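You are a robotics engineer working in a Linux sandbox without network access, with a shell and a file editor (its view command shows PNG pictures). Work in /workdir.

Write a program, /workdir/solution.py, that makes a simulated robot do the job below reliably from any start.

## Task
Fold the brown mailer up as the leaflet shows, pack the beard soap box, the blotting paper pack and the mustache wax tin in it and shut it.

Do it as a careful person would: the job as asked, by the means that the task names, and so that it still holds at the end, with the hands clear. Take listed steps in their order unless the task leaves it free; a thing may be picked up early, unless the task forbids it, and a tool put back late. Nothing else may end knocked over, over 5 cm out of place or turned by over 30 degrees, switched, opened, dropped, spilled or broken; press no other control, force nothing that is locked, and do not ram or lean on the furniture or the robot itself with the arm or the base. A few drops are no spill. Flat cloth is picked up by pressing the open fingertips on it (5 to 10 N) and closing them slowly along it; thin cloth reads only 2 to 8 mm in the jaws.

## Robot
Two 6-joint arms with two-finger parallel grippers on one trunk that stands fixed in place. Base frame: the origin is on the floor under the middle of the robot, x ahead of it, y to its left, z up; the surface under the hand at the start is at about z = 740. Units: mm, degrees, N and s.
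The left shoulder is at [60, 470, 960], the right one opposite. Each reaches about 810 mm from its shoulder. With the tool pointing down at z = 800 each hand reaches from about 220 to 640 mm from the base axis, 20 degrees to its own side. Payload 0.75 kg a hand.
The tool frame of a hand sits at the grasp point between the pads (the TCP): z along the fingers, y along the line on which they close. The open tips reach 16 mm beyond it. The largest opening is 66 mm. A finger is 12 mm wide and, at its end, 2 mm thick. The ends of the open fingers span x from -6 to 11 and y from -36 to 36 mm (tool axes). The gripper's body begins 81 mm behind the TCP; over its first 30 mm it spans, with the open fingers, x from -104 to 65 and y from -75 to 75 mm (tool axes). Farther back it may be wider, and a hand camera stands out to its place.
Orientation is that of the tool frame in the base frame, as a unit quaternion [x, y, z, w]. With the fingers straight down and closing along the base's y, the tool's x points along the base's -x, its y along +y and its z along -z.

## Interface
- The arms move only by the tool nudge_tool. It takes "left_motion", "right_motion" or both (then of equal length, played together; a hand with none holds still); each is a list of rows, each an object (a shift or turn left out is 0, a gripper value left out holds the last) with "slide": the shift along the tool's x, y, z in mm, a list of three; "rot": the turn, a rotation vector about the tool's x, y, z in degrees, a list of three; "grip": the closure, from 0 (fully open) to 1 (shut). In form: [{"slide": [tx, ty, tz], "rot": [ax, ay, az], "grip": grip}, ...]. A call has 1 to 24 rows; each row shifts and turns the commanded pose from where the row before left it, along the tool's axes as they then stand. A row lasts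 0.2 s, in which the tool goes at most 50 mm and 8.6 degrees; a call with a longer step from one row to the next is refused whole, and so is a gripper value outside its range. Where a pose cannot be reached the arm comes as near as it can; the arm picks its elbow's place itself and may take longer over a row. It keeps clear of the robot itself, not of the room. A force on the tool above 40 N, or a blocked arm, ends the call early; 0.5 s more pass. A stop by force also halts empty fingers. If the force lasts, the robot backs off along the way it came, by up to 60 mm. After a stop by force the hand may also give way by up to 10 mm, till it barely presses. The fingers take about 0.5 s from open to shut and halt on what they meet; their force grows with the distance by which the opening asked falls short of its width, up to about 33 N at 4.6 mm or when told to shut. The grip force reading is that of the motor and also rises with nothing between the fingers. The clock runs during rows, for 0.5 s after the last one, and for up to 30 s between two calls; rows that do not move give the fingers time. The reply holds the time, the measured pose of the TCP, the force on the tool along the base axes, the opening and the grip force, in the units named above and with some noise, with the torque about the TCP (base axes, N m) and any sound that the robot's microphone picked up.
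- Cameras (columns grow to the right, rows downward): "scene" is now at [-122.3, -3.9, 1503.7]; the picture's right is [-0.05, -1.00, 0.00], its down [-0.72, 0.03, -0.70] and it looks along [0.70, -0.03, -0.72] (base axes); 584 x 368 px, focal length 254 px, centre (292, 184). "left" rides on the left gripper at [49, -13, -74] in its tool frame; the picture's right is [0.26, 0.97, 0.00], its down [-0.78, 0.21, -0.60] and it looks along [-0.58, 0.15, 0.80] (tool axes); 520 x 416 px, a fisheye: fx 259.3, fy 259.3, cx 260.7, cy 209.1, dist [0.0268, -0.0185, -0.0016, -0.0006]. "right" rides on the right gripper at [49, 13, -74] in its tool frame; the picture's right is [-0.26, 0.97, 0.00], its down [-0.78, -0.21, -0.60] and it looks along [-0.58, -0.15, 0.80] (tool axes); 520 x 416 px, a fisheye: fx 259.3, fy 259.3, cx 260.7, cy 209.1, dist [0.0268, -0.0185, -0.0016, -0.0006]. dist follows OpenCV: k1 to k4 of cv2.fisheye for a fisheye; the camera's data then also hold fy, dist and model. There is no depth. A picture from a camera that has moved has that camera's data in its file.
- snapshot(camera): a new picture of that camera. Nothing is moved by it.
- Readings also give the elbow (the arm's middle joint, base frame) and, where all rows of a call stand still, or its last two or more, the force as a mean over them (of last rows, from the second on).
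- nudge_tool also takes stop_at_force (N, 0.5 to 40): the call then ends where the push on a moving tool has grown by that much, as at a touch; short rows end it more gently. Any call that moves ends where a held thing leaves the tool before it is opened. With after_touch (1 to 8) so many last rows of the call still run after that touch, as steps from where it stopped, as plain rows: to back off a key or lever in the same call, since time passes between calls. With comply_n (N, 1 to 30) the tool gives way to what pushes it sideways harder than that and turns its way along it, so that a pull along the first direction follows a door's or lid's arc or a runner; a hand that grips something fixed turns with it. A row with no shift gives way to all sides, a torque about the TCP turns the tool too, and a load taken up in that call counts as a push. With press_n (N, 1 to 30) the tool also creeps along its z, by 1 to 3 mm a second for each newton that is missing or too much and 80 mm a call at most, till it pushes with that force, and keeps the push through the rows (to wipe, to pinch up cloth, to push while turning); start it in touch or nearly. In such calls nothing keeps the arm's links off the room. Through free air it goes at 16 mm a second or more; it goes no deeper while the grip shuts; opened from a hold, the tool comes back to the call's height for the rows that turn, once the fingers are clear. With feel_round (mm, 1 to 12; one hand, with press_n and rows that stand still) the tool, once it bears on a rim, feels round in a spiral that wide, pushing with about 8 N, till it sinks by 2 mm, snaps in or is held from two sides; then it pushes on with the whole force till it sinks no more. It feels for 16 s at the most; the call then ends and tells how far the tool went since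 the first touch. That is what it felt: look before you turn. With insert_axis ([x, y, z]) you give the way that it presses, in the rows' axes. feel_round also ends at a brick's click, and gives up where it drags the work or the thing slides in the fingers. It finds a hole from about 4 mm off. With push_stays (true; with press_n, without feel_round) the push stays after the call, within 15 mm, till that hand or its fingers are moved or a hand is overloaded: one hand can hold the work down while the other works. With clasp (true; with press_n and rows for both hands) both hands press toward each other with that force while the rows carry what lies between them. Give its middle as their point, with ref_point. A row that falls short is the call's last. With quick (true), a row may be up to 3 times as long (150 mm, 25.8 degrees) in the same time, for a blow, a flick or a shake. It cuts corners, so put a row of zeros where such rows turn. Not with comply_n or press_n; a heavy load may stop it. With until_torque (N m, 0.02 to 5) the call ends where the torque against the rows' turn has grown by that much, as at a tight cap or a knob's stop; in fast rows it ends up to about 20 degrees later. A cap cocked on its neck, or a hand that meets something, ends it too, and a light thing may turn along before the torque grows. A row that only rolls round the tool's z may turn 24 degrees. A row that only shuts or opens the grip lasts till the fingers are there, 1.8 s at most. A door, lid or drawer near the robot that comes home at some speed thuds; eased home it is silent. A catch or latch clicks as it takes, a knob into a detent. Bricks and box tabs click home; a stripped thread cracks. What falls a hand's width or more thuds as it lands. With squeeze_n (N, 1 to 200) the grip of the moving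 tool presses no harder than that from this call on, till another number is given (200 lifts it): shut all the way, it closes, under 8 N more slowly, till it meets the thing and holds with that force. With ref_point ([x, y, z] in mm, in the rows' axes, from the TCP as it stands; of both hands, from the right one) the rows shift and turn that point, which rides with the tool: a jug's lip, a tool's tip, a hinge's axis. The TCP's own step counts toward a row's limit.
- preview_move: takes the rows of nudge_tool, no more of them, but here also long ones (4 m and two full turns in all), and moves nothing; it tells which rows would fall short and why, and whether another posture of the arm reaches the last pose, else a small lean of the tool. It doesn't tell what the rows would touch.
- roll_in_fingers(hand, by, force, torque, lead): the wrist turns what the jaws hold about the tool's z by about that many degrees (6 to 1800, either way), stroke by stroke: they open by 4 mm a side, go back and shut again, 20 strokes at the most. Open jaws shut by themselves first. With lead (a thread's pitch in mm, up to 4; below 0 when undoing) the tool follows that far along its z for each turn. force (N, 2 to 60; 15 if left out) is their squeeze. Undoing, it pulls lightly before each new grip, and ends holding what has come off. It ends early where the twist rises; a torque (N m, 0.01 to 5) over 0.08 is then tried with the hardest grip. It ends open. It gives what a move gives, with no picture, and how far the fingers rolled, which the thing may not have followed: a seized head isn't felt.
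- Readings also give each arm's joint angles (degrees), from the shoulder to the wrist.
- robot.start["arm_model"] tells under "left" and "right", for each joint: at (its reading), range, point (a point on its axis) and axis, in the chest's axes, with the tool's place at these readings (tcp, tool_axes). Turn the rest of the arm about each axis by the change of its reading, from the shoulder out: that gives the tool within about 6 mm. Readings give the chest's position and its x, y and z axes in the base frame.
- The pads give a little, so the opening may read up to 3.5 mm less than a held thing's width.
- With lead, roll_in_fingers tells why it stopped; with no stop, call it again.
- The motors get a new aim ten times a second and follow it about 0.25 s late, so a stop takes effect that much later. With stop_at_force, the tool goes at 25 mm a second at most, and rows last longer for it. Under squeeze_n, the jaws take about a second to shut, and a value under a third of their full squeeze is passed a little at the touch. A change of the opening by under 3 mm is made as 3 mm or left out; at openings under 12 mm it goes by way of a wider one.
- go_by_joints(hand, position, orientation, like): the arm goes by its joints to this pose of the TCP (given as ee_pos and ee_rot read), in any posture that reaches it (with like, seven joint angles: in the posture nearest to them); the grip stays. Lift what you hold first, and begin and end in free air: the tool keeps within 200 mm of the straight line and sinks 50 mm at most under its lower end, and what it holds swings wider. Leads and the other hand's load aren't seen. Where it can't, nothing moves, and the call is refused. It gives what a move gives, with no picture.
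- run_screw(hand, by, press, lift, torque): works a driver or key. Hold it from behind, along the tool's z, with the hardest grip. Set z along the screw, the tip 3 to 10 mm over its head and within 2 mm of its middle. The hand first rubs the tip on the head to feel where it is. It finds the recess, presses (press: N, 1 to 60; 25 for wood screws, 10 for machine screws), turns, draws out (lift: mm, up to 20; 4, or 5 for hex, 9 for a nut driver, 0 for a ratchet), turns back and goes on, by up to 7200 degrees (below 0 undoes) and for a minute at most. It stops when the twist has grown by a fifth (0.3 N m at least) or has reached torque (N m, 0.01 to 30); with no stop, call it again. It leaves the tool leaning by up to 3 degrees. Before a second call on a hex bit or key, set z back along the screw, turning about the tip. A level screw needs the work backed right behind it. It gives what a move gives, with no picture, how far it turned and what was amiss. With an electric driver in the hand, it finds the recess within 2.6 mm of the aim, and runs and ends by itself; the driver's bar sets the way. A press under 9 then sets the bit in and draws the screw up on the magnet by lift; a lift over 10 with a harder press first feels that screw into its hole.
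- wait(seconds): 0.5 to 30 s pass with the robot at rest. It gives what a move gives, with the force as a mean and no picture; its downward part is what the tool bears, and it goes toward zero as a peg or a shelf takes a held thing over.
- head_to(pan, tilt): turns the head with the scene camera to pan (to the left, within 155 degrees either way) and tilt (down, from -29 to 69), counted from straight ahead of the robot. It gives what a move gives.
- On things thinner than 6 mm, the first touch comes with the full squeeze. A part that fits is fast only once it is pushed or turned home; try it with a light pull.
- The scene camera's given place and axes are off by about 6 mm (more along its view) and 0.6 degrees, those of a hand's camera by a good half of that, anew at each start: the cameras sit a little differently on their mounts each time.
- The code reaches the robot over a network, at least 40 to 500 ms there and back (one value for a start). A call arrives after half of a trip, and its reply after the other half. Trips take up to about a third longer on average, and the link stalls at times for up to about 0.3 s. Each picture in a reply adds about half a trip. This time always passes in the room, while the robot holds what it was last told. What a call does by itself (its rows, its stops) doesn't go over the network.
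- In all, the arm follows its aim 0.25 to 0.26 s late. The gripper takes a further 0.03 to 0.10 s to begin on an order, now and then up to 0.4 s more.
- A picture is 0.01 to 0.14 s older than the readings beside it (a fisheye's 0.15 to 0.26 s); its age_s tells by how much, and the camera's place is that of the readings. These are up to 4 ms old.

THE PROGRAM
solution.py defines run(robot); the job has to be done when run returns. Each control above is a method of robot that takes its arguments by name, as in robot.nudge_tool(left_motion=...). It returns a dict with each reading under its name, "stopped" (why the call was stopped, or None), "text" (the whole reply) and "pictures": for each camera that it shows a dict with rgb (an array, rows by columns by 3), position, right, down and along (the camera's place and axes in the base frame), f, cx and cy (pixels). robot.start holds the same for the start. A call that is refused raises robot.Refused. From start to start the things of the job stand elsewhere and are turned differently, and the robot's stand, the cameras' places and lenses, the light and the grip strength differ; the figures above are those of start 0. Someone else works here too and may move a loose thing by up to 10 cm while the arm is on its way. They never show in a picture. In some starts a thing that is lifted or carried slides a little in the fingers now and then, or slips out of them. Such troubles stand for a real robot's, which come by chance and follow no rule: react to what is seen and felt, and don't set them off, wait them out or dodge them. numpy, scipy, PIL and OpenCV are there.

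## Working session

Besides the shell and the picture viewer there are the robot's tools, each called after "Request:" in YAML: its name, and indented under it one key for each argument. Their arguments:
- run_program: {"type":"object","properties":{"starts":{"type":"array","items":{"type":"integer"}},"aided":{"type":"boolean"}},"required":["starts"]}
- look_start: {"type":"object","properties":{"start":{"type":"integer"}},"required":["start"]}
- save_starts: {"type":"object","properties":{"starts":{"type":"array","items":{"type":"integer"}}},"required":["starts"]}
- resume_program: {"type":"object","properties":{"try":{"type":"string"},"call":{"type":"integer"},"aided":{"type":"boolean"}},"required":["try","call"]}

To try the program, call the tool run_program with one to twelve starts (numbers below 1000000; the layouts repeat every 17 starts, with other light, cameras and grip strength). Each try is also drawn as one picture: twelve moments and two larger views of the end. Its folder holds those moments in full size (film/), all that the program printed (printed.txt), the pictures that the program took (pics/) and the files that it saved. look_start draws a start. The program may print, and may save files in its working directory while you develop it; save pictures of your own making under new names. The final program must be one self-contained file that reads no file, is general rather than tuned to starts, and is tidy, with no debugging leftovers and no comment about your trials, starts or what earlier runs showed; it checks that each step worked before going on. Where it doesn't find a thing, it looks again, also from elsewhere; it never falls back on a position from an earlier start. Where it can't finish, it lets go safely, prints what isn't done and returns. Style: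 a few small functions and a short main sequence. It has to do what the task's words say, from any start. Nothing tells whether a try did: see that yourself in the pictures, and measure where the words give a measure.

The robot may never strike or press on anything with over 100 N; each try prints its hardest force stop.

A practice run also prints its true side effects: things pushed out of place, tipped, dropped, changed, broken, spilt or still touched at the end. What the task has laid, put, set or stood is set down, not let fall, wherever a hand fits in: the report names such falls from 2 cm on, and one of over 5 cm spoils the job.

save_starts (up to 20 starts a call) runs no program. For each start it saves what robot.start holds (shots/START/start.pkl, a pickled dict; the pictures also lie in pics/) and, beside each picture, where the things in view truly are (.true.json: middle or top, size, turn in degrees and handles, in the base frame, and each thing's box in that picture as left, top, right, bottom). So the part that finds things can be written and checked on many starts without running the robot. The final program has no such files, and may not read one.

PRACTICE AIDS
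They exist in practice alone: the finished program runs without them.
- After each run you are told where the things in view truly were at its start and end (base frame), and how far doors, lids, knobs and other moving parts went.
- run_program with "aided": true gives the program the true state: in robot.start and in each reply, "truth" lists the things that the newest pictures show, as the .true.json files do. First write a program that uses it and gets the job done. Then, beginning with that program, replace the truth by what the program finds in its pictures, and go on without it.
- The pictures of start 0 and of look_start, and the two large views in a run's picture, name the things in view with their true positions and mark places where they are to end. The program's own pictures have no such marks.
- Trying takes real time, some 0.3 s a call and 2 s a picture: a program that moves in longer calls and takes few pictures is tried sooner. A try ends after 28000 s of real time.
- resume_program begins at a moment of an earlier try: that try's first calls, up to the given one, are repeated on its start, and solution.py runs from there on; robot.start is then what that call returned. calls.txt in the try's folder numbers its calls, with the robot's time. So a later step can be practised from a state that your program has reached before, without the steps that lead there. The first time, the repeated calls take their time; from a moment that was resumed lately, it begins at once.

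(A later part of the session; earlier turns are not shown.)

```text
truly, parts that move: brown mailer left lid wing turns from 90 (shut) to 0 (open) degrees: 0 at the start, -0.4 to 11.7 on the way, 0.4 at the end; brown mailer left back ear turns from 90 (shut) to 0 (open) degrees: 0 at the start, -49.4 to 153.7 on the way, 89.1 at the end; brown mailer lid turns from 90 (shut) to 0 (open) degrees: -0 at the start, -4.1 to 13.2 on the way, 0.4 at the end; brown mailer tuck flap turns from 90 (shut) to 0 (open) degrees: -0 at the start, -0.4 to 0.8 on the way, 0.5 at the end; brown mailer right front ear turns from 90 (shut) to 0 (open) degrees: -0 at the start, -68.4 to 145.4 on the way, 84.6 at the end; brown mailer front wall turns from 90 (shut) to 0 (open) degrees: 0 at the start, 0 to 158 on the way, 89.8 at the end; brown mailer left inner wall turns from 90 (shut) to 0 (open) degrees: 0 at the start, -0.1 to 136.3 on the way, 77.8 at the end; brown mailer right outer wall turns from 90 (shut) to 0 (open) degrees: -0 at the start, -0.1 to 6.5 on the way, 0.6 at the end
roll the left wall: the wall has sprung back curled
roll the left wall: the wall has sprung back curled
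Stopped (could not roll the left wall). Not done: fold the mailer up, pack it, shut it

start 139: the program ran to its end; ended at 2013 s after 1045 calls; force stops 0; side effects: none; picture: runs/074_start139/film.png
truly, at the start (base frame, mm): brown mailer middle [262.0, 169.0, 741.0], turned -58.0 degrees; beard soap box middle [298.0, 400.0, 750.0], turned 59.0 degrees; brown mailer inside top [265.0, 172.0, 743.0], turned -58.0 degrees; blotting paper pack middle [432.0, 460.0, 749.0], turned 112.0 degrees; mustache wax tin middle [362.0, -213.0, 749.0], turned -57.0 degrees; brown mailer right front ear middle [249.0, 26.0, 741.0], turned to -0.0 degrees (shut 90.0, open 0.0); brown mailer right outer wall middle [328.0, 63.0, 741.0], turned to -0.0 degrees (shut 90.0, open 0.0); brown mailer right wall top middle [346.0, 34.0, 741.0], turned to 0.0 degrees (shut 90.0, open 0.0); brown mailer right inner wall middle [364.0, 5.0, 741.0], turned to 0.0 degrees (shut 90.0, open 0.0); brown mailer right back ear middle [396.0, 118.0, 741.0], turned to 0.0 degrees (shut 90.0, open 0.0); brown mailer front wall middle [187.0, 123.0, 741.0], turned to 0.0 degrees (shut 90.0, open 0.0); brown mailer back wall middle [337.0, 216.0, 741.0], turned to -0.0 degrees (shut 90.0, open 0.0); brown mailer left lid wing middle [355.0, 351.0, 741.0], turned to 0.0 degrees (shut 90.0, open 0.0); brown mailer left back ear middle [275.0, 313.0, 741.0], turned to 0.0 degrees (shut 90.0, open 0.0); brown mailer right lid wing middle [466.0, 172.0, 741.0], turned to 0.0 degrees (shut 90.0, open 0.0); brown mailer lid middle [410.0, 262.0, 741.0], turned to -0.0 degrees (shut 90.0, open 0.0)
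truly, at the end (base frame, mm): brown mailer left wall top middle [367.0, 109.0, 804.0], turned to 92.6 degrees (shut 90.0, open 0.0); brown mailer right wall top middle [365.0, -71.0, 804.0], turned to 90.7 degrees (shut 90.0, open 0.0); brown mailer left outer wall middle [367.0, 112.0, 773.0], turned to 89.6 degrees (shut 90.0, open 0.0); brown mailer left lid wing middle [368.0, 99.0, 779.0], turned to 94.4 degrees (shut 90.0, open 0.0); brown mailer left inner wall middle [367.0, 105.0, 773.0], turned to 86.8 degrees (shut 90.0, open 0.0); brown mailer right outer wall middle [365.0, -75.0, 773.0], turned to 89.6 degrees (shut 90.0, open 0.0); brown mailer right lid wing middle [366.0, -62.0, 779.0], turned to 93.0 degrees (shut 90.0, open 0.0); brown mailer right inner wall middle [365.0, -68.0, 773.0], turned to 88.7 degrees (shut 90.0, open 0.0); brown mailer lid middle [366.0, 19.0, 802.0], turned to 91.5 degrees (shut 90.0, open 0.0); brown mailer front wall middle [309.0, 19.0, 773.0], turned to 89.4 degrees (shut 90.0, open 0.0); brown mailer back wall middle [422.0, 18.0, 773.0], turned to 90.9 degrees (shut 90.0, open 0.0); leaflet middle [707.0, 107.0, 873.0], turned -92.0 degrees
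truly, parts that move: brown mailer right front ear turns from 90 (shut) to 0 (open) degrees: -0 at the start, -71.7 to 153.2 on the way, 89.5 at the end; brown mailer right outer wall turns from 90 (shut) to 0 (open) degrees: -0 at the start, -0.1 to 90.4 on the way, 89.6 at the end; brown mailer right wall top turns from 90 (shut) to 0 (open) degrees: 0 at the start, 0 to 98.4 on the way, 90.7 at the end; brown mailer right inner wall turns from 90 (shut) to 0 (open) degrees: 0 at the start, -0.1 to 110.3 on the way, 88.7 at the end; brown mailer right back ear turns from 90 (shut) to 0 (open) degrees: 0 at the start, -49.2 to 152.4 on the way, 89.5 at the end; brown mailer front wall turns from 90 (shut) to 0 (open) degrees: 0 at the start, 0 to 159 on the way, 89.4 at the end; brown mailer back wall turns from 90 (shut) to 0 (open) degrees: -0 at the start, -0 to 154.2 on the way, 90.9 at the end; brown mailer left lid wing turns from 90 (shut) to 0 (open) degrees: 0 at the start, -0.2 to 162.4 on the way, 94.4 at the end
The mailer is folded, packed and shut.

start 140: the program ran to its end; ended at 1935 s after 1073 calls; force stops 0; side effects: none; picture: runs/074_start140/film.png
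truly, at the start (base frame, mm): brown mailer middle [298.0, 93.0, 741.0], turned -116.0 degrees; beard soap box middle [472.0, 318.0, 750.0], turned 56.0 degrees; brown mailer inside top [301.0, 91.0, 743.0], turned -116.0 degrees; blotting paper pack middle [363.0, 453.0, 749.0], turned 28.0 degrees; mustache wax tin middle [289.0, -332.0, 749.0], turned 94.0 degrees; brown mailer left inner wall middle [384.0, 267.0, 741.0], turned to 0.0 degrees (shut 90.0, open 0.0); brown mailer left wall top middle [368.0, 236.0, 741.0], turned to 0.0 degrees (shut 90.0, open 0.0); brown mailer left outer wall middle [353.0, 205.0, 741.0], turned to -0.0 degrees (shut 90.0, open 0.0); brown mailer left front ear middle [271.0, 234.0, 741.0], turned to -0.0 degrees (shut 90.0, open 0.0); brown mailer right back ear middle [324.0, -49.0, 741.0], turned to 0.0 degrees (shut 90.0, open 0.0); brown mailer left back ear middle [426.0, 157.0, 741.0], turned to 0.0 degrees (shut 90.0, open 0.0); brown mailer right lid wing middle [408.0, -79.0, 741.0], turned to 0.0 degrees (shut 90.0, open 0.0); brown mailer right outer wall middle [242.0, -19.0, 741.0], turned to -0.0 degrees (shut 90.0, open 0.0); brown mailer back wall middle [377.0, 54.0, 741.0], turned to -0.0 degrees (shut 90.0, open 0.0); brown mailer right wall top middle [227.0, -50.0, 741.0], turned to 0.0 degrees (shut 90.0, open 0.0); brown mailer lid middle [454.0, 15.0, 741.0], turned to -0.0 degrees (shut 90.0, open 0.0)
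truly, at the end (base frame, mm): brown mailer left wall top middle [361.0, 101.0, 805.0], turned to 89.4 degrees (shut 90.0, open 0.0); brown mailer right wall top middle [366.0, -80.0, 804.0], turned to 91.9 degrees (shut 90.0, open 0.0); brown mailer left outer wall middle [361.0, 104.0, 773.0], turned to 89.6 degrees (shut 90.0, open 0.0); brown mailer right outer wall middle [367.0, -83.0, 773.0], turned to 89.6 degrees (shut 90.0, open 0.0); brown mailer left lid wing middle [363.0, 92.0, 779.0], turned to 90.6 degrees (shut 90.0, open 0.0); brown mailer right lid wing middle [367.0, -70.0, 779.0], turned to 92.8 degrees (shut 90.0, open 0.0); brown mailer left inner wall middle [361.0, 97.0, 774.0], turned to 89.9 degrees (shut 90.0, open 0.0); brown mailer right inner wall middle [366.0, -76.0, 773.0], turned to 87.4 degrees (shut 90.0, open 0.0); brown mailer lid middle [364.0, 11.0, 802.0], turned to 91.5 degrees (shut 90.0, open 0.0); brown mailer front wall middle [307.0, 9.0, 773.0], turned to 89.5 degrees (shut 90.0, open 0.0); brown mailer back wall middle [420.0, 12.0, 773.0], turned to 90.9 degrees (shut 90.0, open 0.0)
truly, parts that move: brown mailer left inner wall turns from 90 (shut) to 0 (open) degrees: 0 at the start, -0.1 to 110.4 on the way, 89.9 at the end; brown mailer left wall top turns from 90 (shut) to 0 (open) degrees: 0 at the start, 0 to 99.2 on the way, 89.4 at the end; brown mailer left outer wall turns from 90 (shut) to 0 (open) degrees: -0 at the start, -0 to 90.5 on the way, 89.6 at the end; brown mailer left front ear turns from 90 (shut) to 0 (open) degrees: -0 at the start, -65.1 to 158.7 on the way, 89.5 at the end; brown mailer right back ear turns from 90 (shut) to 0 (open) degrees: 0 at the start, -68.5 to 153 on the way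, 89.5 at the end; brown mailer left back ear turns from 90 (shut) to 0 (open) degrees: 0 at the start, -68.5 to 150.4 on the way, 89.5 at the end; brown mailer right lid wing turns from 90 (shut) to 0 (open) degrees: 0 at the start, 0 to 158.7 on the way, 92.8 at the end; brown mailer right outer wall turns from 90 (shut) to 0 (open) degrees: -0 at the start, -0.1 to 90.4 on the way, 89.6 at the end
The mailer is folded, packed and shut.

start 141: the program ran to its end; ended at 1650 s after 1073 calls; force stops 0; side effects: none; picture: runs/074_start141/film.png
truly, at the start (base frame, mm): brown mailer middle [286.0, -6.0, 741.0], turned -73.0 degrees; beard soap box middle [555.0, 398.0, 750.0], turned 2.0 degrees; brown mailer inside top [290.0, -5.0, 743.0], turned -73.0 degrees; blotting paper pack middle [320.0, 297.0, 749.0], turned 103.0 degrees; mustache wax tin middle [311.0, -330.0, 749.0], turned -166.0 degrees; brown mailer right outer wall middle [323.0, -125.0, 741.0], turned to -0.0 degrees (shut 90.0, open 0.0); brown mailer right back ear middle [403.0, -90.0, 741.0], turned to 0.0 degrees (shut 90.0, open 0.0); brown mailer right wall top middle [333.0, -159.0, 741.0], turned to 0.0 degrees (shut 90.0, open 0.0); brown mailer back wall middle [370.0, 20.0, 741.0], turned to -0.0 degrees (shut 90.0, open 0.0); brown mailer right inner wall middle [343.0, -192.0, 741.0], turned to 0.0 degrees (shut 90.0, open 0.0); brown mailer right front ear middle [237.0, -141.0, 741.0], turned to -0.0 degrees (shut 90.0, open 0.0); brown mailer right lid wing middle [484.0, -55.0, 741.0], turned to 0.0 degrees (shut 90.0, open 0.0); brown mailer front wall middle [202.0, -32.0, 741.0], turned to 0.0 degrees (shut 90.0, open 0.0); brown mailer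 lid middle [453.0, 45.0, 741.0], turned to -0.0 degrees (shut 90.0, open 0.0); brown mailer left back ear middle [335.0, 129.0, 741.0], turned to 0.0 degrees (shut 90.0, open 0.0); brown mailer left lid wing middle [423.0, 146.0, 741.0], turned to 0.0 degrees (shut 90.0, open 0.0)
truly, at the end (base frame, mm): brown mailer right wall top middle [369.0, -81.0, 804.0], turned to 91.1 degrees (shut 90.0, open 0.0); brown mailer left wall top middle [375.0, 99.0, 804.0], turned to 92.7 degrees (shut 90.0, open 0.0); brown mailer right outer wall middle [369.0, -84.0, 773.0], turned to 89.6 degrees (shut 90.0, open 0.0); brown mailer right lid wing middle [370.0, -72.0, 779.0], turned to 91.7 degrees (shut 90.0, open 0.0); brown mailer left outer wall middle [375.0, 103.0, 773.0], turned to 89.6 degrees (shut 90.0, open 0.0); brown mailer right inner wall middle [369.0, -77.0, 773.0], turned to 88.2 degrees (shut 90.0, open 0.0); brown mailer left lid wing middle [375.0, 90.0, 779.0], turned to 92.7 degrees (shut 90.0, open 0.0); brown mailer left inner wall middle [374.0, 95.0, 773.0], turned to 86.7 degrees (shut 90.0, open 0.0); brown mailer lid middle [372.0, 9.0, 802.0], turned to 91.5 degrees (shut 90.0, open 0.0); brown mailer front wall middle [315.0, 11.0, 773.0], turned to 89.3 degrees (shut 90.0, open 0.0); brown mailer back wall middle [428.0, 7.0, 773.0], turned to 90.9 degrees (shut 90.0, open 0.0); leaflet middle [720.0, 104.0, 873.0], turned -86.0 degrees
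truly, parts that move: brown mailer right outer wall turns from 90 (shut) to 0 (open) degrees: -0 at the start, -0.1 to 90.4 on the way, 89.6 at the end; brown mailer right back ear turns from 90 (shut) to 0 (open) degrees: 0 at the start, -52.4 to 149 on the way, 89.5 at the end; brown mailer right wall top turns from 90 (shut) to 0 (open) degrees: 0 at the start, 0 to 99.6 on the way, 91.1 at the end; brown mailer back wall turns from 90 (shut) to 0 (open) degrees: -0 at the start, -0 to 154.9 on the way, 90.9 at the end; brown mailer right inner wall turns from 90 (shut) to 0 (open) degrees: 0 at the start, -0.1 to 110.2 on the way, 88.2 at the end; brown mailer right front ear turns from 90 (shut) to 0 (open) degrees: -0 at the start, -70.5 to 150.3 on the way, 89.5 at the end; brown mailer right lid wing turns from 90 (shut) to 0 (open) degrees: 0 at the start, 0 to 157.5 on the way, 91.7 at the end; brown mailer front wall turns from 90 (shut) to 0 (open) degrees: 0 at the start, 0 to 158.7 on the way, 89.3 at the end
The mailer is folded, packed and shut.

start 142: the program ran to its end; ended at 1758 s after 1117 calls; force stops 0; side effects: none; picture: runs/074_start142/film.png
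truly, at the start (base frame, mm): brown mailer middle [310.0, 95.0, 741.0], turned -105.0 degrees; beard soap box middle [475.0, 303.0, 750.0], turned 72.0 degrees; brown mailer inside top [314.0, 94.0, 743.0], turned -105.0 degrees; blotting paper pack middle [359.0, 413.0, 749.0], turned 150.0 degrees; mustache wax tin middle [437.0, -261.0, 749.0], turned -22.0 degrees; brown mailer right back ear middle [363.0, -39.0, 741.0], turned to 0.0 degrees (shut 90.0, open 0.0); brown mailer left inner wall middle [362.0, 282.0, 741.0], turned to 0.0 degrees (shut 90.0, open 0.0); brown mailer back wall middle [395.0, 72.0, 741.0], turned to -0.0 degrees (shut 90.0, open 0.0); brown mailer right outer wall middle [277.0, -26.0, 741.0], turned to -0.0 degrees (shut 90.0, open 0.0); brown mailer left wall top middle [353.0, 249.0, 741.0], turned to 0.0 degrees (shut 90.0, open 0.0); brown mailer right wall top middle [268.0, -59.0, 741.0], turned to 0.0 degrees (shut 90.0, open 0.0); brown mailer right lid wing middle [451.0, -53.0, 741.0], turned to 0.0 degrees (shut 90.0, open 0.0); brown mailer left outer wall middle [343.0, 215.0, 741.0], turned to -0.0 degrees (shut 90.0, open 0.0); brown mailer lid middle [478.0, 49.0, 741.0], turned to -0.0 degrees (shut 90.0, open 0.0); brown mailer right inner wall middle [259.0, -92.0, 741.0], turned to 0.0 degrees (shut 90.0, open 0.0); brown mailer left front ear middle [257.0, 229.0, 741.0], turned to -0.0 degrees (shut 90.0, open 0.0)
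truly, at the end (base frame, mm): brown mailer right wall top middle [364.0, -82.0, 804.0], turned to 92.8 degrees (shut 90.0, open 0.0); brown mailer left wall top middle [363.0, 98.0, 805.0], turned to 88.5 degrees (shut 90.0, open 0.0); brown mailer right outer wall middle [364.0, -85.0, 773.0], turned to 89.6 degrees (shut 90.0, open 0.0); brown mailer right lid wing middle [365.0, -72.0, 779.0], turned to 93.7 degrees (shut 90.0, open 0.0); brown mailer right inner wall middle [364.0, -78.0, 773.0], turned to 86.6 degrees (shut 90.0, open 0.0); brown mailer left outer wall middle [363.0, 102.0, 773.0], turned to 89.6 degrees (shut 90.0, open 0.0); brown mailer left lid wing middle [364.0, 89.0, 779.0], turned to 92.5 degrees (shut 90.0, open 0.0); brown mailer left inner wall middle [363.0, 95.0, 774.0], turned to 90.9 degrees (shut 90.0, open 0.0); brown mailer lid middle [364.0, 8.0, 802.0], turned to 91.5 degrees (shut 90.0, open 0.0); brown mailer front wall middle [306.0, 8.0, 773.0], turned to 89.4 degrees (shut 90.0, open 0.0); brown mailer back wall middle [419.0, 8.0, 773.0], turned to 90.9 degrees (shut 90.0, open 0.0); leaflet middle [731.0, -69.0, 873.0], turned -104.0 degrees
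truly, parts that move: brown mailer right back ear turns from 90 (shut) to 0 (open) degrees: 0 at the start, -66.8 to 158.3 on the way, 89.5 at the end; brown mailer left inner wall turns from 90 (shut) to 0 (open) degrees: 0 at the start, -0.1 to 109.1 on the way, 90.9 at the end; brown mailer back wall turns from 90 (shut) to 0 (open) degrees: -0 at the start, -0 to 158.9 on the way, 90.9 at the end; brown mailer right outer wall turns from 90 (shut) to 0 (open) degrees: -0 at the start, -0.1 to 90.4 on the way, 89.6 at the end; brown mailer left wall top turns from 90 (shut) to 0 (open) degrees: 0 at the start, 0 to 98.9 on the way, 88.5 at the end; brown mailer right wall top turns from 90 (shut) to 0 (open) degrees: 0 at the start, 0 to 98.9 on the way, 92.8 at the end; brown mailer right lid wing turns from 90 (shut) to 0 (open) degrees: 0 at the start, -1 to 160.5 on the way, 93.7 at the end; brown mailer left outer wall turns from 90 (shut) to 0 (open) degrees: -0 at the start, -0 to 90.4 on the way, 89.6 at the end
The mailer is folded, packed and shut.

start 143: the program ran to its end; ended at 1888 s after 1059 calls; force stops 0; side effects: none; picture: runs/074_start143/film.png
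truly, at the start (base frame, mm): brown mailer middle [288.0, 36.0, 741.0], turned -81.0 degrees; beard soap box middle [250.0, 337.0, 750.0], turned 38.0 degrees; brown mailer inside top [292.0, 36.0, 743.0], turned -81.0 degrees; blotting paper pack middle [454.0, 296.0, 749.0], turned -96.0 degrees; mustache wax tin middle [487.0, -277.0, 749.0], turned 139.0 degrees; brown mailer left back ear middle [355.0, 163.0, 741.0], turned to 0.0 degrees (shut 90.0, open 0.0); brown mailer left lid wing middle [443.0, 168.0, 741.0], turned to 0.0 degrees (shut 90.0, open 0.0); brown mailer left inner wall middle [256.0, 227.0, 741.0], turned to 0.0 degrees (shut 90.0, open 0.0); brown mailer left wall top middle [262.0, 193.0, 741.0], turned to 0.0 degrees (shut 90.0, open 0.0); brown mailer right outer wall middle [309.0, -88.0, 741.0], turned to -0.0 degrees (shut 90.0, open 0.0); brown mailer left outer wall middle [268.0, 159.0, 741.0], turned to -0.0 degrees (shut 90.0, open 0.0); brown mailer right wall top middle [315.0, -122.0, 741.0], turned to 0.0 degrees (shut 90.0, open 0.0); brown mailer right front ear middle [222.0, -92.0, 741.0], turned to -0.0 degrees (shut 90.0, open 0.0); brown mailer right inner wall middle [320.0, -156.0, 741.0], turned to 0.0 degrees (shut 90.0, open 0.0); brown mailer right back ear middle [393.0, -63.0, 741.0], turned to 0.0 degrees (shut 90.0, open 0.0); brown mailer front wall middle [202.0, 21.0, 741.0], turned to 0.0 degrees (shut 90.0, open 0.0)
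truly, at the end (base frame, mm): brown mailer left wall top middle [368.0, 111.0, 804.0], turned to 92.7 degrees (shut 90.0, open 0.0); brown mailer right wall top middle [371.0, -69.0, 804.0], turned to 91.7 degrees (shut 90.0, open 0.0); brown mailer left outer wall middle [368.0, 115.0, 773.0], turned to 89.6 degrees (shut 90.0, open 0.0); brown mailer left lid wing middle [369.0, 102.0, 779.0], turned to 92.9 degrees (shut 90.0, open 0.0); brown mailer left inner wall middle [368.0, 108.0, 773.0], turned to 86.6 degrees (shut 90.0, open 0.0); brown mailer right outer wall middle [371.0, -72.0, 773.0], turned to 89.6 degrees (shut 90.0, open 0.0); brown mailer right lid wing middle [371.0, -60.0, 779.0], turned to 92.2 degrees (shut 90.0, open 0.0); brown mailer right inner wall middle [370.0, -65.0, 773.0], turned to 87.6 degrees (shut 90.0, open 0.0); brown mailer lid middle [370.0, 21.0, 802.0], turned to 91.4 degrees (shut 90.0, open 0.0); brown mailer front wall middle [312.0, 20.0, 773.0], turned to 89.3 degrees (shut 90.0, open 0.0); brown mailer back wall middle [425.0, 22.0, 773.0], turned to 91.0 degrees (shut 90.0, open 0.0)
truly, parts that move: brown mailer left back ear turns from 90 (shut) to 0 (open) degrees: 0 at the start, -49.4 to 151.8 on the way, 89.5 at the end; brown mailer left lid wing turns from 90 (shut) to 0 (open) degrees: 0 at the start, -0.4 to 158.9 on the way, 92.9 at the end; brown mailer left inner wall turns from 90 (shut) to 0 (open) degrees: 0 at the start, -0.1 to 110.8 on the way, 86.6 at the end; brown mailer left wall top turns from 90 (shut) to 0 (open) degrees: 0 at the start, 0 to 99.1 on the way, 92.7 at the end; brown mailer right outer wall turns from 90 (shut) to 0 (open) degrees: -0 at the start, -0.1 to 90.4 on the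 way, 89.6 at the end; brown mailer left outer wall turns from 90 (shut) to 0 (open) degrees: -0 at the start, -0 to 90.5 on the way, 89.6 at the end; brown mailer right wall top turns from 90 (shut) to 0 (open) degrees: 0 at the start, 0 to 98.5 on the way, 91.7 at the end; brown mailer right front ear turns from 90 (shut) to 0 (open) degrees: -0 at the start, -69.1 to 157.3 on the way, 89.5 at the end
The mailer is folded, packed and shut.

start 144: the program ran to its end; ended at 1880 s after 1178 calls; force stops 0; side effects: none; picture: runs/074_start144/film.png
truly, at the start (base frame, mm): brown mailer middle [354.0, 10.0, 741.0], turned -61.0 degrees; beard soap box middle [413.0, 421.0, 750.0], turned -25.0 degrees; brown mailer inside top [357.0, 12.0, 743.0], turned -61.0 degrees; blotting paper pack middle [633.0, 280.0, 749.0], turned -71.0 degrees; mustache wax tin middle [338.0, -268.0, 749.0], turned -46.0 degrees; brown mailer right front ear middle [334.0, -132.0, 741.0], turned to -0.0 degrees (shut 90.0, open 0.0); brown mailer right outer wall middle [415.0, -99.0, 741.0], turned to -0.0 degrees (shut 90.0, open 0.0); brown mailer front wall middle [277.0, -32.0, 741.0], turned to 0.0 degrees (shut 90.0, open 0.0); brown mailer right wall top middle [431.0, -130.0, 741.0], turned to 0.0 degrees (shut 90.0, open 0.0); brown mailer left lid wing middle [456.0, 187.0, 741.0], turned to 0.0 degrees (shut 90.0, open 0.0); brown mailer right inner wall middle [448.0, -160.0, 741.0], turned to 0.0 degrees (shut 90.0, open 0.0); brown mailer left back ear middle [374.0, 153.0, 741.0], turned to 0.0 degrees (shut 90.0, open 0.0); brown mailer right back ear middle [485.0, -48.0, 741.0], turned to 0.0 degrees (shut 90.0, open 0.0); brown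 mailer back wall middle [431.0, 53.0, 741.0], turned to -0.0 degrees (shut 90.0, open 0.0); brown mailer left inner wall middle [260.0, 180.0, 741.0], turned to 0.0 degrees (shut 90.0, open 0.0); brown mailer left wall top middle [277.0, 150.0, 741.0], turned to 0.0 degrees (shut 90.0, open 0.0)
truly, at the end (base frame, mm): brown mailer left wall top middle [367.0, 106.0, 805.0], turned to 88.9 degrees (shut 90.0, open 0.0); brown mailer right wall top middle [369.0, -75.0, 804.0], turned to 93.6 degrees (shut 90.0, open 0.0); brown mailer left outer wall middle [367.0, 109.0, 773.0], turned to 89.6 degrees (shut 90.0, open 0.0); brown mailer right outer wall middle [369.0, -78.0, 773.0], turned to 89.6 degrees (shut 90.0, open 0.0); brown mailer left lid wing middle [368.0, 96.0, 779.0], turned to 92.7 degrees (shut 90.0, open 0.0); brown mailer left inner wall middle [367.0, 102.0, 774.0], turned to 90.4 degrees (shut 90.0, open 0.0); brown mailer right lid wing middle [370.0, -66.0, 779.0], turned to 92.3 degrees (shut 90.0, open 0.0); brown mailer right inner wall middle [368.0, -71.0, 773.0], turned to 85.7 degrees (shut 90.0, open 0.0); brown mailer lid middle [368.0, 15.0, 802.0], turned to 91.5 degrees (shut 90.0, open 0.0); brown mailer front wall middle [311.0, 15.0, 773.0], turned to 89.4 degrees (shut 90.0, open 0.0); brown mailer back wall middle [424.0, 16.0, 773.0], turned to 90.9 degrees (shut 90.0, open 0.0)
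truly, parts that move: brown mailer right front ear turns from 90 (shut) to 0 (open) degrees: -0 at the start, -66.6 to 158.6 on the way, 89.5 at the end; brown mailer right outer wall turns from 90 (shut) to 0 (open) degrees: -0 at the start, -0.1 to 90.4 on the way, 89.6 at the end; brown mailer front wall turns from 90 (shut) to 0 (open) degrees: 0 at the start, 0 to 157.5 on the way, 89.4 at the end; brown mailer right wall top turns from 90 (shut) to 0 (open) degrees: 0 at the start, 0 to 98.2 on the way, 93.6 at the end; brown mailer left lid wing turns from 90 (shut) to 0 (open) degrees: 0 at the start, -0.2 to 159.1 on the way, 92.7 at the end; brown mailer right inner wall turns from 90 (shut) to 0 (open) degrees: 0 at the start, -0.1 to 109.7 on the way, 85.7 at the end; brown mailer left back ear turns from 90 (shut) to 0 (open) degrees: 0 at the start, -47.7 to 153.6 on the way, 89.5 at the end; brown mailer right back ear turns from 90 (shut) to 0 (open) degrees: 0 at the start, -47.8 to 152.5 on the way, 89.5 at the end
pack the beard soap box: a move was stopped: stopped in row 9 (left hand): the held thing left the tool; the commanded pose is now the measured one
The mailer is folded, packed and shut.

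start 145: the program ran to its end; ended at 2258 s after 1102 calls; force stops 0; side effects: none; picture: runs/074_start145/film.png
truly, at the start (base frame, mm): brown mailer middle [267.0, 46.0, 741.0], turned -89.0 degrees; beard soap box middle [276.0, 392.0, 750.0], turned 68.0 degrees; brown mailer inside top [271.0, 46.0, 743.0], turned -89.0 degrees; blotting paper pack middle [404.0, 303.0, 749.0], turned -137.0 degrees; mustache wax tin middle [432.0, -285.0, 749.0], turned -171.0 degrees; brown mailer right back ear middle [357.0, -67.0, 741.0], turned to 0.0 degrees (shut 90.0, open 0.0); brown mailer right outer wall middle [270.0, -79.0, 741.0], turned to -0.0 degrees (shut 90.0, open 0.0); brown mailer right wall top middle [271.0, -114.0, 741.0], turned to 0.0 degrees (shut 90.0, open 0.0); brown mailer right lid wing middle [444.0, -55.0, 741.0], turned to 0.0 degrees (shut 90.0, open 0.0); brown mailer back wall middle [355.0, 48.0, 741.0], turned to -0.0 degrees (shut 90.0, open 0.0); brown mailer right inner wall middle [272.0, -148.0, 741.0], turned to 0.0 degrees (shut 90.0, open 0.0); brown mailer lid middle [442.0, 50.0, 741.0], turned to -0.0 degrees (shut 90.0, open 0.0); brown mailer right front ear middle [183.0, -71.0, 741.0], turned to -0.0 degrees (shut 90.0, open 0.0); brown mailer front wall middle [179.0, 44.0, 741.0], turned to -0.0 degrees (shut 90.0, open 0.0); brown mailer tuck flap middle [524.0, 52.0, 741.0], turned to -0.0 degrees (shut 90.0, open 0.0); brown mailer left back ear middle [351.0, 163.0, 741.0], turned to 0.0 degrees (shut 90.0, open 0.0)
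truly, at the end (base frame, mm): brown mailer left wall top middle [365.0, 102.0, 804.0], turned to 91.0 degrees (shut 90.0, open 0.0); brown mailer right wall top middle [370.0, -79.0, 804.0], turned to 92.2 degrees (shut 90.0, open 0.0); brown mailer left outer wall middle [365.0, 105.0, 773.0], turned to 89.6 degrees (shut 90.0, open 0.0); brown mailer left lid wing middle [366.0, 92.0, 779.0], turned to 93.6 degrees (shut 90.0, open 0.0); brown mailer left inner wall middle [365.0, 98.0, 773.0], turned to 88.4 degrees (shut 90.0, open 0.0); brown mailer right outer wall middle [370.0, -82.0, 773.0], turned to 89.6 degrees (shut 90.0, open 0.0); brown mailer right lid wing middle [371.0, -70.0, 779.0], turned to 92.0 degrees (shut 90.0, open 0.0); brown mailer right inner wall middle [370.0, -75.0, 773.0], turned to 87.1 degrees (shut 90.0, open 0.0); brown mailer lid middle [368.0, 12.0, 802.0], turned to 91.5 degrees (shut 90.0, open 0.0); brown mailer front wall middle [311.0, 10.0, 773.0], turned to 89.4 degrees (shut 90.0, open 0.0); brown mailer back wall middle [424.0, 13.0, 773.0], turned to 90.9 degrees (shut 90.0, open 0.0)
truly, parts that move: brown mailer right back ear turns from 90 (shut) to 0 (open) degrees: 0 at the start, -59.3 to 154.1 on the way, 89.5 at the end; brown mailer right outer wall turns from 90 (shut) to 0 (open) degrees: -0 at the start, -0.1 to 90.4 on the way, 89.6 at the end; brown mailer right wall top turns from 90 (shut) to 0 (open) degrees: 0 at the start, 0 to 98.5 on the way, 92.2 at the end; brown mailer right lid wing turns from 90 (shut) to 0 (open) degrees: 0 at the start, 0 to 156.8 on the way, 92 at the end; brown mailer back wall turns from 90 (shut) to 0 (open) degrees: -0 at the start, -0 to 156.6 on the way, 90.9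 at the end; brown mailer right inner wall turns from 90 (shut) to 0 (open) degrees: 0 at the start, -0.1 to 110 on the way, 87.1 at the end; brown mailer lid turns from 90 (shut) to 0 (open) degrees: -0 at the start, -7.9 to 91.5 on the way, 91.5 at the end; brown mailer right front ear turns from 90 (shut) to 0 (open) degrees: -0 at the start, -66.3 to 152.5 on the way, 89.5 at the end
pack the blotting paper pack: the blotting paper pack is not in the fingers
The mailer is folded, packed and shut.

start 146: the program ran to its end; ended at 2009 s after 1085 calls; force stops 0; side effects: none; picture: runs/074_start146/film.png
truly, at the start (base frame, mm): brown mailer middle [353.0, 145.0, 741.0], turned -125.0 degrees; beard soap box middle [329.0, 353.0, 750.0], turned 88.0 degrees; brown mailer inside top [356.0, 143.0, 743.0], turned -125.0 degrees; blotting paper pack middle [505.0, 416.0, 749.0], turned 64.0 degrees; mustache wax tin middle [425.0, -329.0, 749.0], turned 79.0 degrees; brown mailer left front ear middle [347.0, 289.0, 741.0], turned to -0.0 degrees (shut 90.0, open 0.0); brown mailer left outer wall middle [424.0, 248.0, 741.0], turned to -0.0 degrees (shut 90.0, open 0.0); brown mailer left wall top middle [444.0, 277.0, 741.0], turned to 0.0 degrees (shut 90.0, open 0.0); brown mailer left inner wall middle [463.0, 305.0, 741.0], turned to 0.0 degrees (shut 90.0, open 0.0); brown mailer front wall middle [281.0, 195.0, 741.0], turned to 0.0 degrees (shut 90.0, open 0.0); brown mailer left back ear middle [490.0, 191.0, 741.0], turned to 0.0 degrees (shut 90.0, open 0.0); brown mailer back wall middle [426.0, 95.0, 741.0], turned to -0.0 degrees (shut 90.0, open 0.0); brown mailer right inner wall middle [243.0, -15.0, 741.0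], turned to 0.0 degrees (shut 90.0, open 0.0); brown mailer right wall top middle [262.0, 13.0, 741.0], turned to 0.0 degrees (shut 90.0, open 0.0); brown mailer right outer wall middle [282.0, 42.0, 741.0], turned to -0.0 degrees (shut 90.0, open 0.0); brown mailer right back ear middle [359.0, 1.0, 741.0], turned to 0.0 degrees (shut 90.0, open 0.0)
truly, at the end (base frame, mm): brown mailer right wall top middle [373.0, -86.0, 805.0], turned to 90.4 degrees (shut 90.0, open 0.0); brown mailer left wall top middle [382.0, 94.0, 804.0], turned to 92.0 degrees (shut 90.0, open 0.0); brown mailer right outer wall middle [373.0, -90.0, 773.0], turned to 89.6 degrees (shut 90.0, open 0.0); brown mailer right lid wing middle [375.0, -77.0, 779.0], turned to 92.9 degrees (shut 90.0, open 0.0); brown mailer left outer wall middle [382.0, 97.0, 773.0], turned to 89.6 degrees (shut 90.0, open 0.0); brown mailer right inner wall middle [374.0, -83.0, 773.0], turned to 89.0 degrees (shut 90.0, open 0.0); brown mailer left lid wing middle [382.0, 85.0, 779.0], turned to 92.3 degrees (shut 90.0, open 0.0); brown mailer left inner wall middle [381.0, 90.0, 773.0], turned to 87.4 degrees (shut 90.0, open 0.0); brown mailer lid middle [378.0, 4.0, 802.0], turned to 91.5 degrees (shut 90.0, open 0.0); brown mailer front wall middle [321.0, 6.0, 773.0], turned to 89.4 degrees (shut 90.0, open 0.0); brown mailer back wall middle [433.0, 1.0, 773.0], turned to 90.9 degrees (shut 90.0, open 0.0)
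truly, parts that move: brown mailer left front ear turns from 90 (shut) to 0 (open) degrees: -0 at the start, -67 to 156.9 on the way, 89.5 at the end; brown mailer left outer wall turns from 90 (shut) to 0 (open) degrees: -0 at the start, -0 to 90.5 on the way, 89.6 at the end; brown mailer left wall top turns from 90 (shut) to 0 (open) degrees: 0 at the start, 0 to 98.2 on the way, 92 at the end; brown mailer left inner wall turns from 90 (shut) to 0 (open) degrees: 0 at the start, -0.1 to 110.3 on the way, 87.4 at the end; brown mailer front wall turns from 90 (shut) to 0 (open) degrees: 0 at the start, 0 to 157.6 on the way, 89.4 at the end; brown mailer left back ear turns from 90 (shut) to 0 (open) degrees: 0 at the start, -66.4 to 154.1 on the way, 89.5 at the end; brown mailer back wall turns from 90 (shut) to 0 (open) degrees: -0 at the start, -0 to 158.7 on the way, 90.9 at the end; brown mailer right inner wall turns from 90 (shut) to 0 (open) degrees: 0 at the start, -0.1 to 110.1 on the way, 89 at the end
clear the bench: a move was stopped: stopped in row 4 (right hand): the held thing left the tool; the commanded pose is now the measured one
The mailer is folded, packed and shut.

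start 147: the program ran to its end; ended at 1999 s after 1240 calls; force stops 0; side effects: none; picture: runs/074_start147/film.png
truly, at the start (base frame, mm): brown mailer middle [357.0, 73.0, 741.0], turned -57.0 degrees; beard soap box middle [381.0, 342.0, 750.0], turned -110.0 degrees; brown mailer inside top [360.0, 75.0, 743.0], turned -57.0 degrees; blotting paper pack middle [634.0, 308.0, 749.0], turned 26.0 degrees; mustache wax tin middle [282.0, -375.0, 749.0], turned -97.0 degrees; brown mailer left lid wing middle [445.0, 257.0, 741.0], turned to 0.0 degrees (shut 90.0, open 0.0); brown mailer left back ear middle [366.0, 217.0, 741.0], turned to 0.0 degrees (shut 90.0, open 0.0); brown mailer right front ear middle [348.0, -71.0, 741.0], turned to -0.0 degrees (shut 90.0, open 0.0); brown mailer lid middle [502.0, 169.0, 741.0], turned to -0.0 degrees (shut 90.0, open 0.0); brown mailer tuck flap middle [571.0, 214.0, 741.0], turned to -0.0 degrees (shut 90.0, open 0.0); brown mailer right outer wall middle [425.0, -31.0, 741.0], turned to -0.0 degrees (shut 90.0, open 0.0); brown mailer right wall top middle [445.0, -61.0, 741.0], turned to 0.0 degrees (shut 90.0, open 0.0); brown mailer front wall middle [283.0, 25.0, 741.0], turned to 0.0 degrees (shut 90.0, open 0.0); brown mailer right inner wall middle [464.0, -89.0, 741.0], turned to 0.0 degrees (shut 90.0, open 0.0); brown mailer back wall middle [430.0, 121.0, 741.0], turned to -0.0 degrees (shut 90.0, open 0.0); brown mailer left wall top middle [269.0, 206.0, 741.0], turned to 0.0 degrees (shut 90.0, open 0.0)
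truly, at the end (base frame, mm): brown mailer left wall top middle [370.0, 104.0, 805.0], turned to 89.6 degrees (shut 90.0, open 0.0); brown mailer right wall top middle [370.0, -77.0, 804.0], turned to 91.9 degrees (shut 90.0, open 0.0); brown mailer left outer wall middle [370.0, 107.0, 773.0], turned to 89.6 degrees (shut 90.0, open 0.0); brown mailer left lid wing middle [371.0, 95.0, 779.0], turned to 92.7 degrees (shut 90.0, open 0.0); brown mailer right outer wall middle [370.0, -80.0, 773.0], turned to 89.6 degrees (shut 90.0, open 0.0); brown mailer left inner wall middle [370.0, 100.0, 774.0], turned to 89.8 degrees (shut 90.0, open 0.0); brown mailer right lid wing middle [371.0, -67.0, 779.0], turned to 92.1 degrees (shut 90.0, open 0.0); brown mailer right inner wall middle [370.0, -73.0, 773.0], turned to 87.4 degrees (shut 90.0, open 0.0); brown mailer lid middle [370.0, 14.0, 802.0], turned to 91.5 degrees (shut 90.0, open 0.0); brown mailer front wall middle [313.0, 14.0, 773.0], turned to 89.3 degrees (shut 90.0, open 0.0); brown mailer back wall middle [426.0, 14.0, 773.0], turned to 90.9 degrees (shut 90.0, open 0.0)
truly, parts that move: brown mailer left lid wing turns from 90 (shut) to 0 (open) degrees: 0 at the start, -0.4 to 158.9 on the way, 92.7 at the end; brown mailer left back ear turns from 90 (shut) to 0 (open) degrees: 0 at the start, -51.4 to 155.3 on the way, 89.5 at the end; brown mailer right front ear turns from 90 (shut) to 0 (open) degrees: -0 at the start, -67.9 to 157 on the way, 89.5 at the end; brown mailer lid turns from 90 (shut) to 0 (open) degrees: -0 at the start, -4.8 to 91.5 on the way, 91.5 at the end; brown mailer tuck flap turns from 90 (shut) to 0 (open) degrees: -0 at the start, -0.8 to 127.6 on the way, 88.1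 at the end; brown mailer right outer wall turns from 90 (shut) to 0 (open) degrees: -0 at the start, -0.1 to 90.4 on the way, 89.6 at the end; brown mailer right wall top turns from 90 (shut) to 0 (open) degrees: 0 at the start, -0.1 to 99.5 on the way, 91.9 at the end; brown mailer front wall turns from 90 (shut) to 0 (open) degrees: 0 at the start, 0 to 157.9 on the way, 89.3 at the end
The mailer is folded, packed and shut.
```

```bash
cd /workdir; cmp solution.py dev/final_074.py && echo same; wc -l solution.py src/*; ls runs/074_start138; cat runs/074_start138/printed.txt | tail -30; tail -60 runs/074_start138/calls.txt | cut -c1-200
```

```text
same
  1819 solution.py
    75 src/00_head.py
    60 src/10_kin.py
   110 src/30_model.py
   157 src/40_vision.py
   157 src/50_belief.py
    86 src/52_survey.py
    57 src/55_things.py
   221 src/60_rig.py
   111 src/65_hand.py
    43 src/70_setup.py
   382 src/80_steps.py
   262 src/85_pack.py
   133 src/88_main.py
  3673 total
calls.txt
film
film.png
pics
printed.txt
solution.py
roll the left wall: the wall has sprung back curled
roll the left wall: the wall has sprung back curled
Stopped (could not roll the left wall). Not done: fold the mailer up, pack it, shut it
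632 1012.5 s nudge_tool
633 1015.8 s nudge_tool
634 1017.2 s nudge_tool
635 1018.1 s nudge_tool
636 1019.1 s nudge_tool
637 1020.4 s nudge_tool
638 1021.7 s nudge_tool
639 1023.0 s nudge_tool
640 1024.2 s nudge_tool
641 1025.5 s nudge_tool
642 1026.5 s nudge_tool
643 1027.6 s nudge_tool
644 1028.7 s nudge_tool
645 1029.8 s nudge_tool
646 1030.8 s nudge_tool
647 1031.9 s nudge_tool
648 1033.0 s nudge_tool
649 1036.8 s nudge_tool
650 1042.5 s nudge_tool
651 1043.5 s nudge_tool
652 1044.6 s nudge_tool
653 1045.8 s nudge_tool
654 1046.9 s nudge_tool
655 1048.0 s nudge_tool
656 1049.0 s nudge_tool
657 1050.1 s nudge_tool
658 1052.5 s nudge_tool
659 1053.4 s nudge_tool
660 1054.5 s nudge_tool
661 1056.3 s nudge_tool
662 1057.5 s nudge_tool
663 1058.6 s nudge_tool
664 1059.7 s nudge_tool
665 1060.7 s nudge_tool
666 1061.8 s nudge_tool
667 1062.9 s nudge_tool
668 1064.0 s nudge_tool
669 1065.0 s nudge_tool
670 1068.3 s nudge_tool
671 1069.3 s nudge_tool
672 1070.2 s nudge_tool
673 1071.7 s nudge_tool
674 1076.3 s nudge_tool
675 1077.2 s go_by_joints
676 1078.9 s nudge_tool
677 1079.9 s nudge_tool
678 1081.4 s nudge_tool
679 1082.9 s nudge_tool
680 1086.8 s nudge_tool
681 1090.4 s nudge_tool
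682 1091.3 s go_by_joints
683 1091.5 s snapshot
684 1091.7 s snapshot
685 1092.0 s snapshot
686 1095.2 s snapshot
687 1095.4 s snapshot
688 1095.7 s snapshot
689 1098.7 s snapshot
690 1098.9 s snapshot
691 1099.2 s snapshot
```

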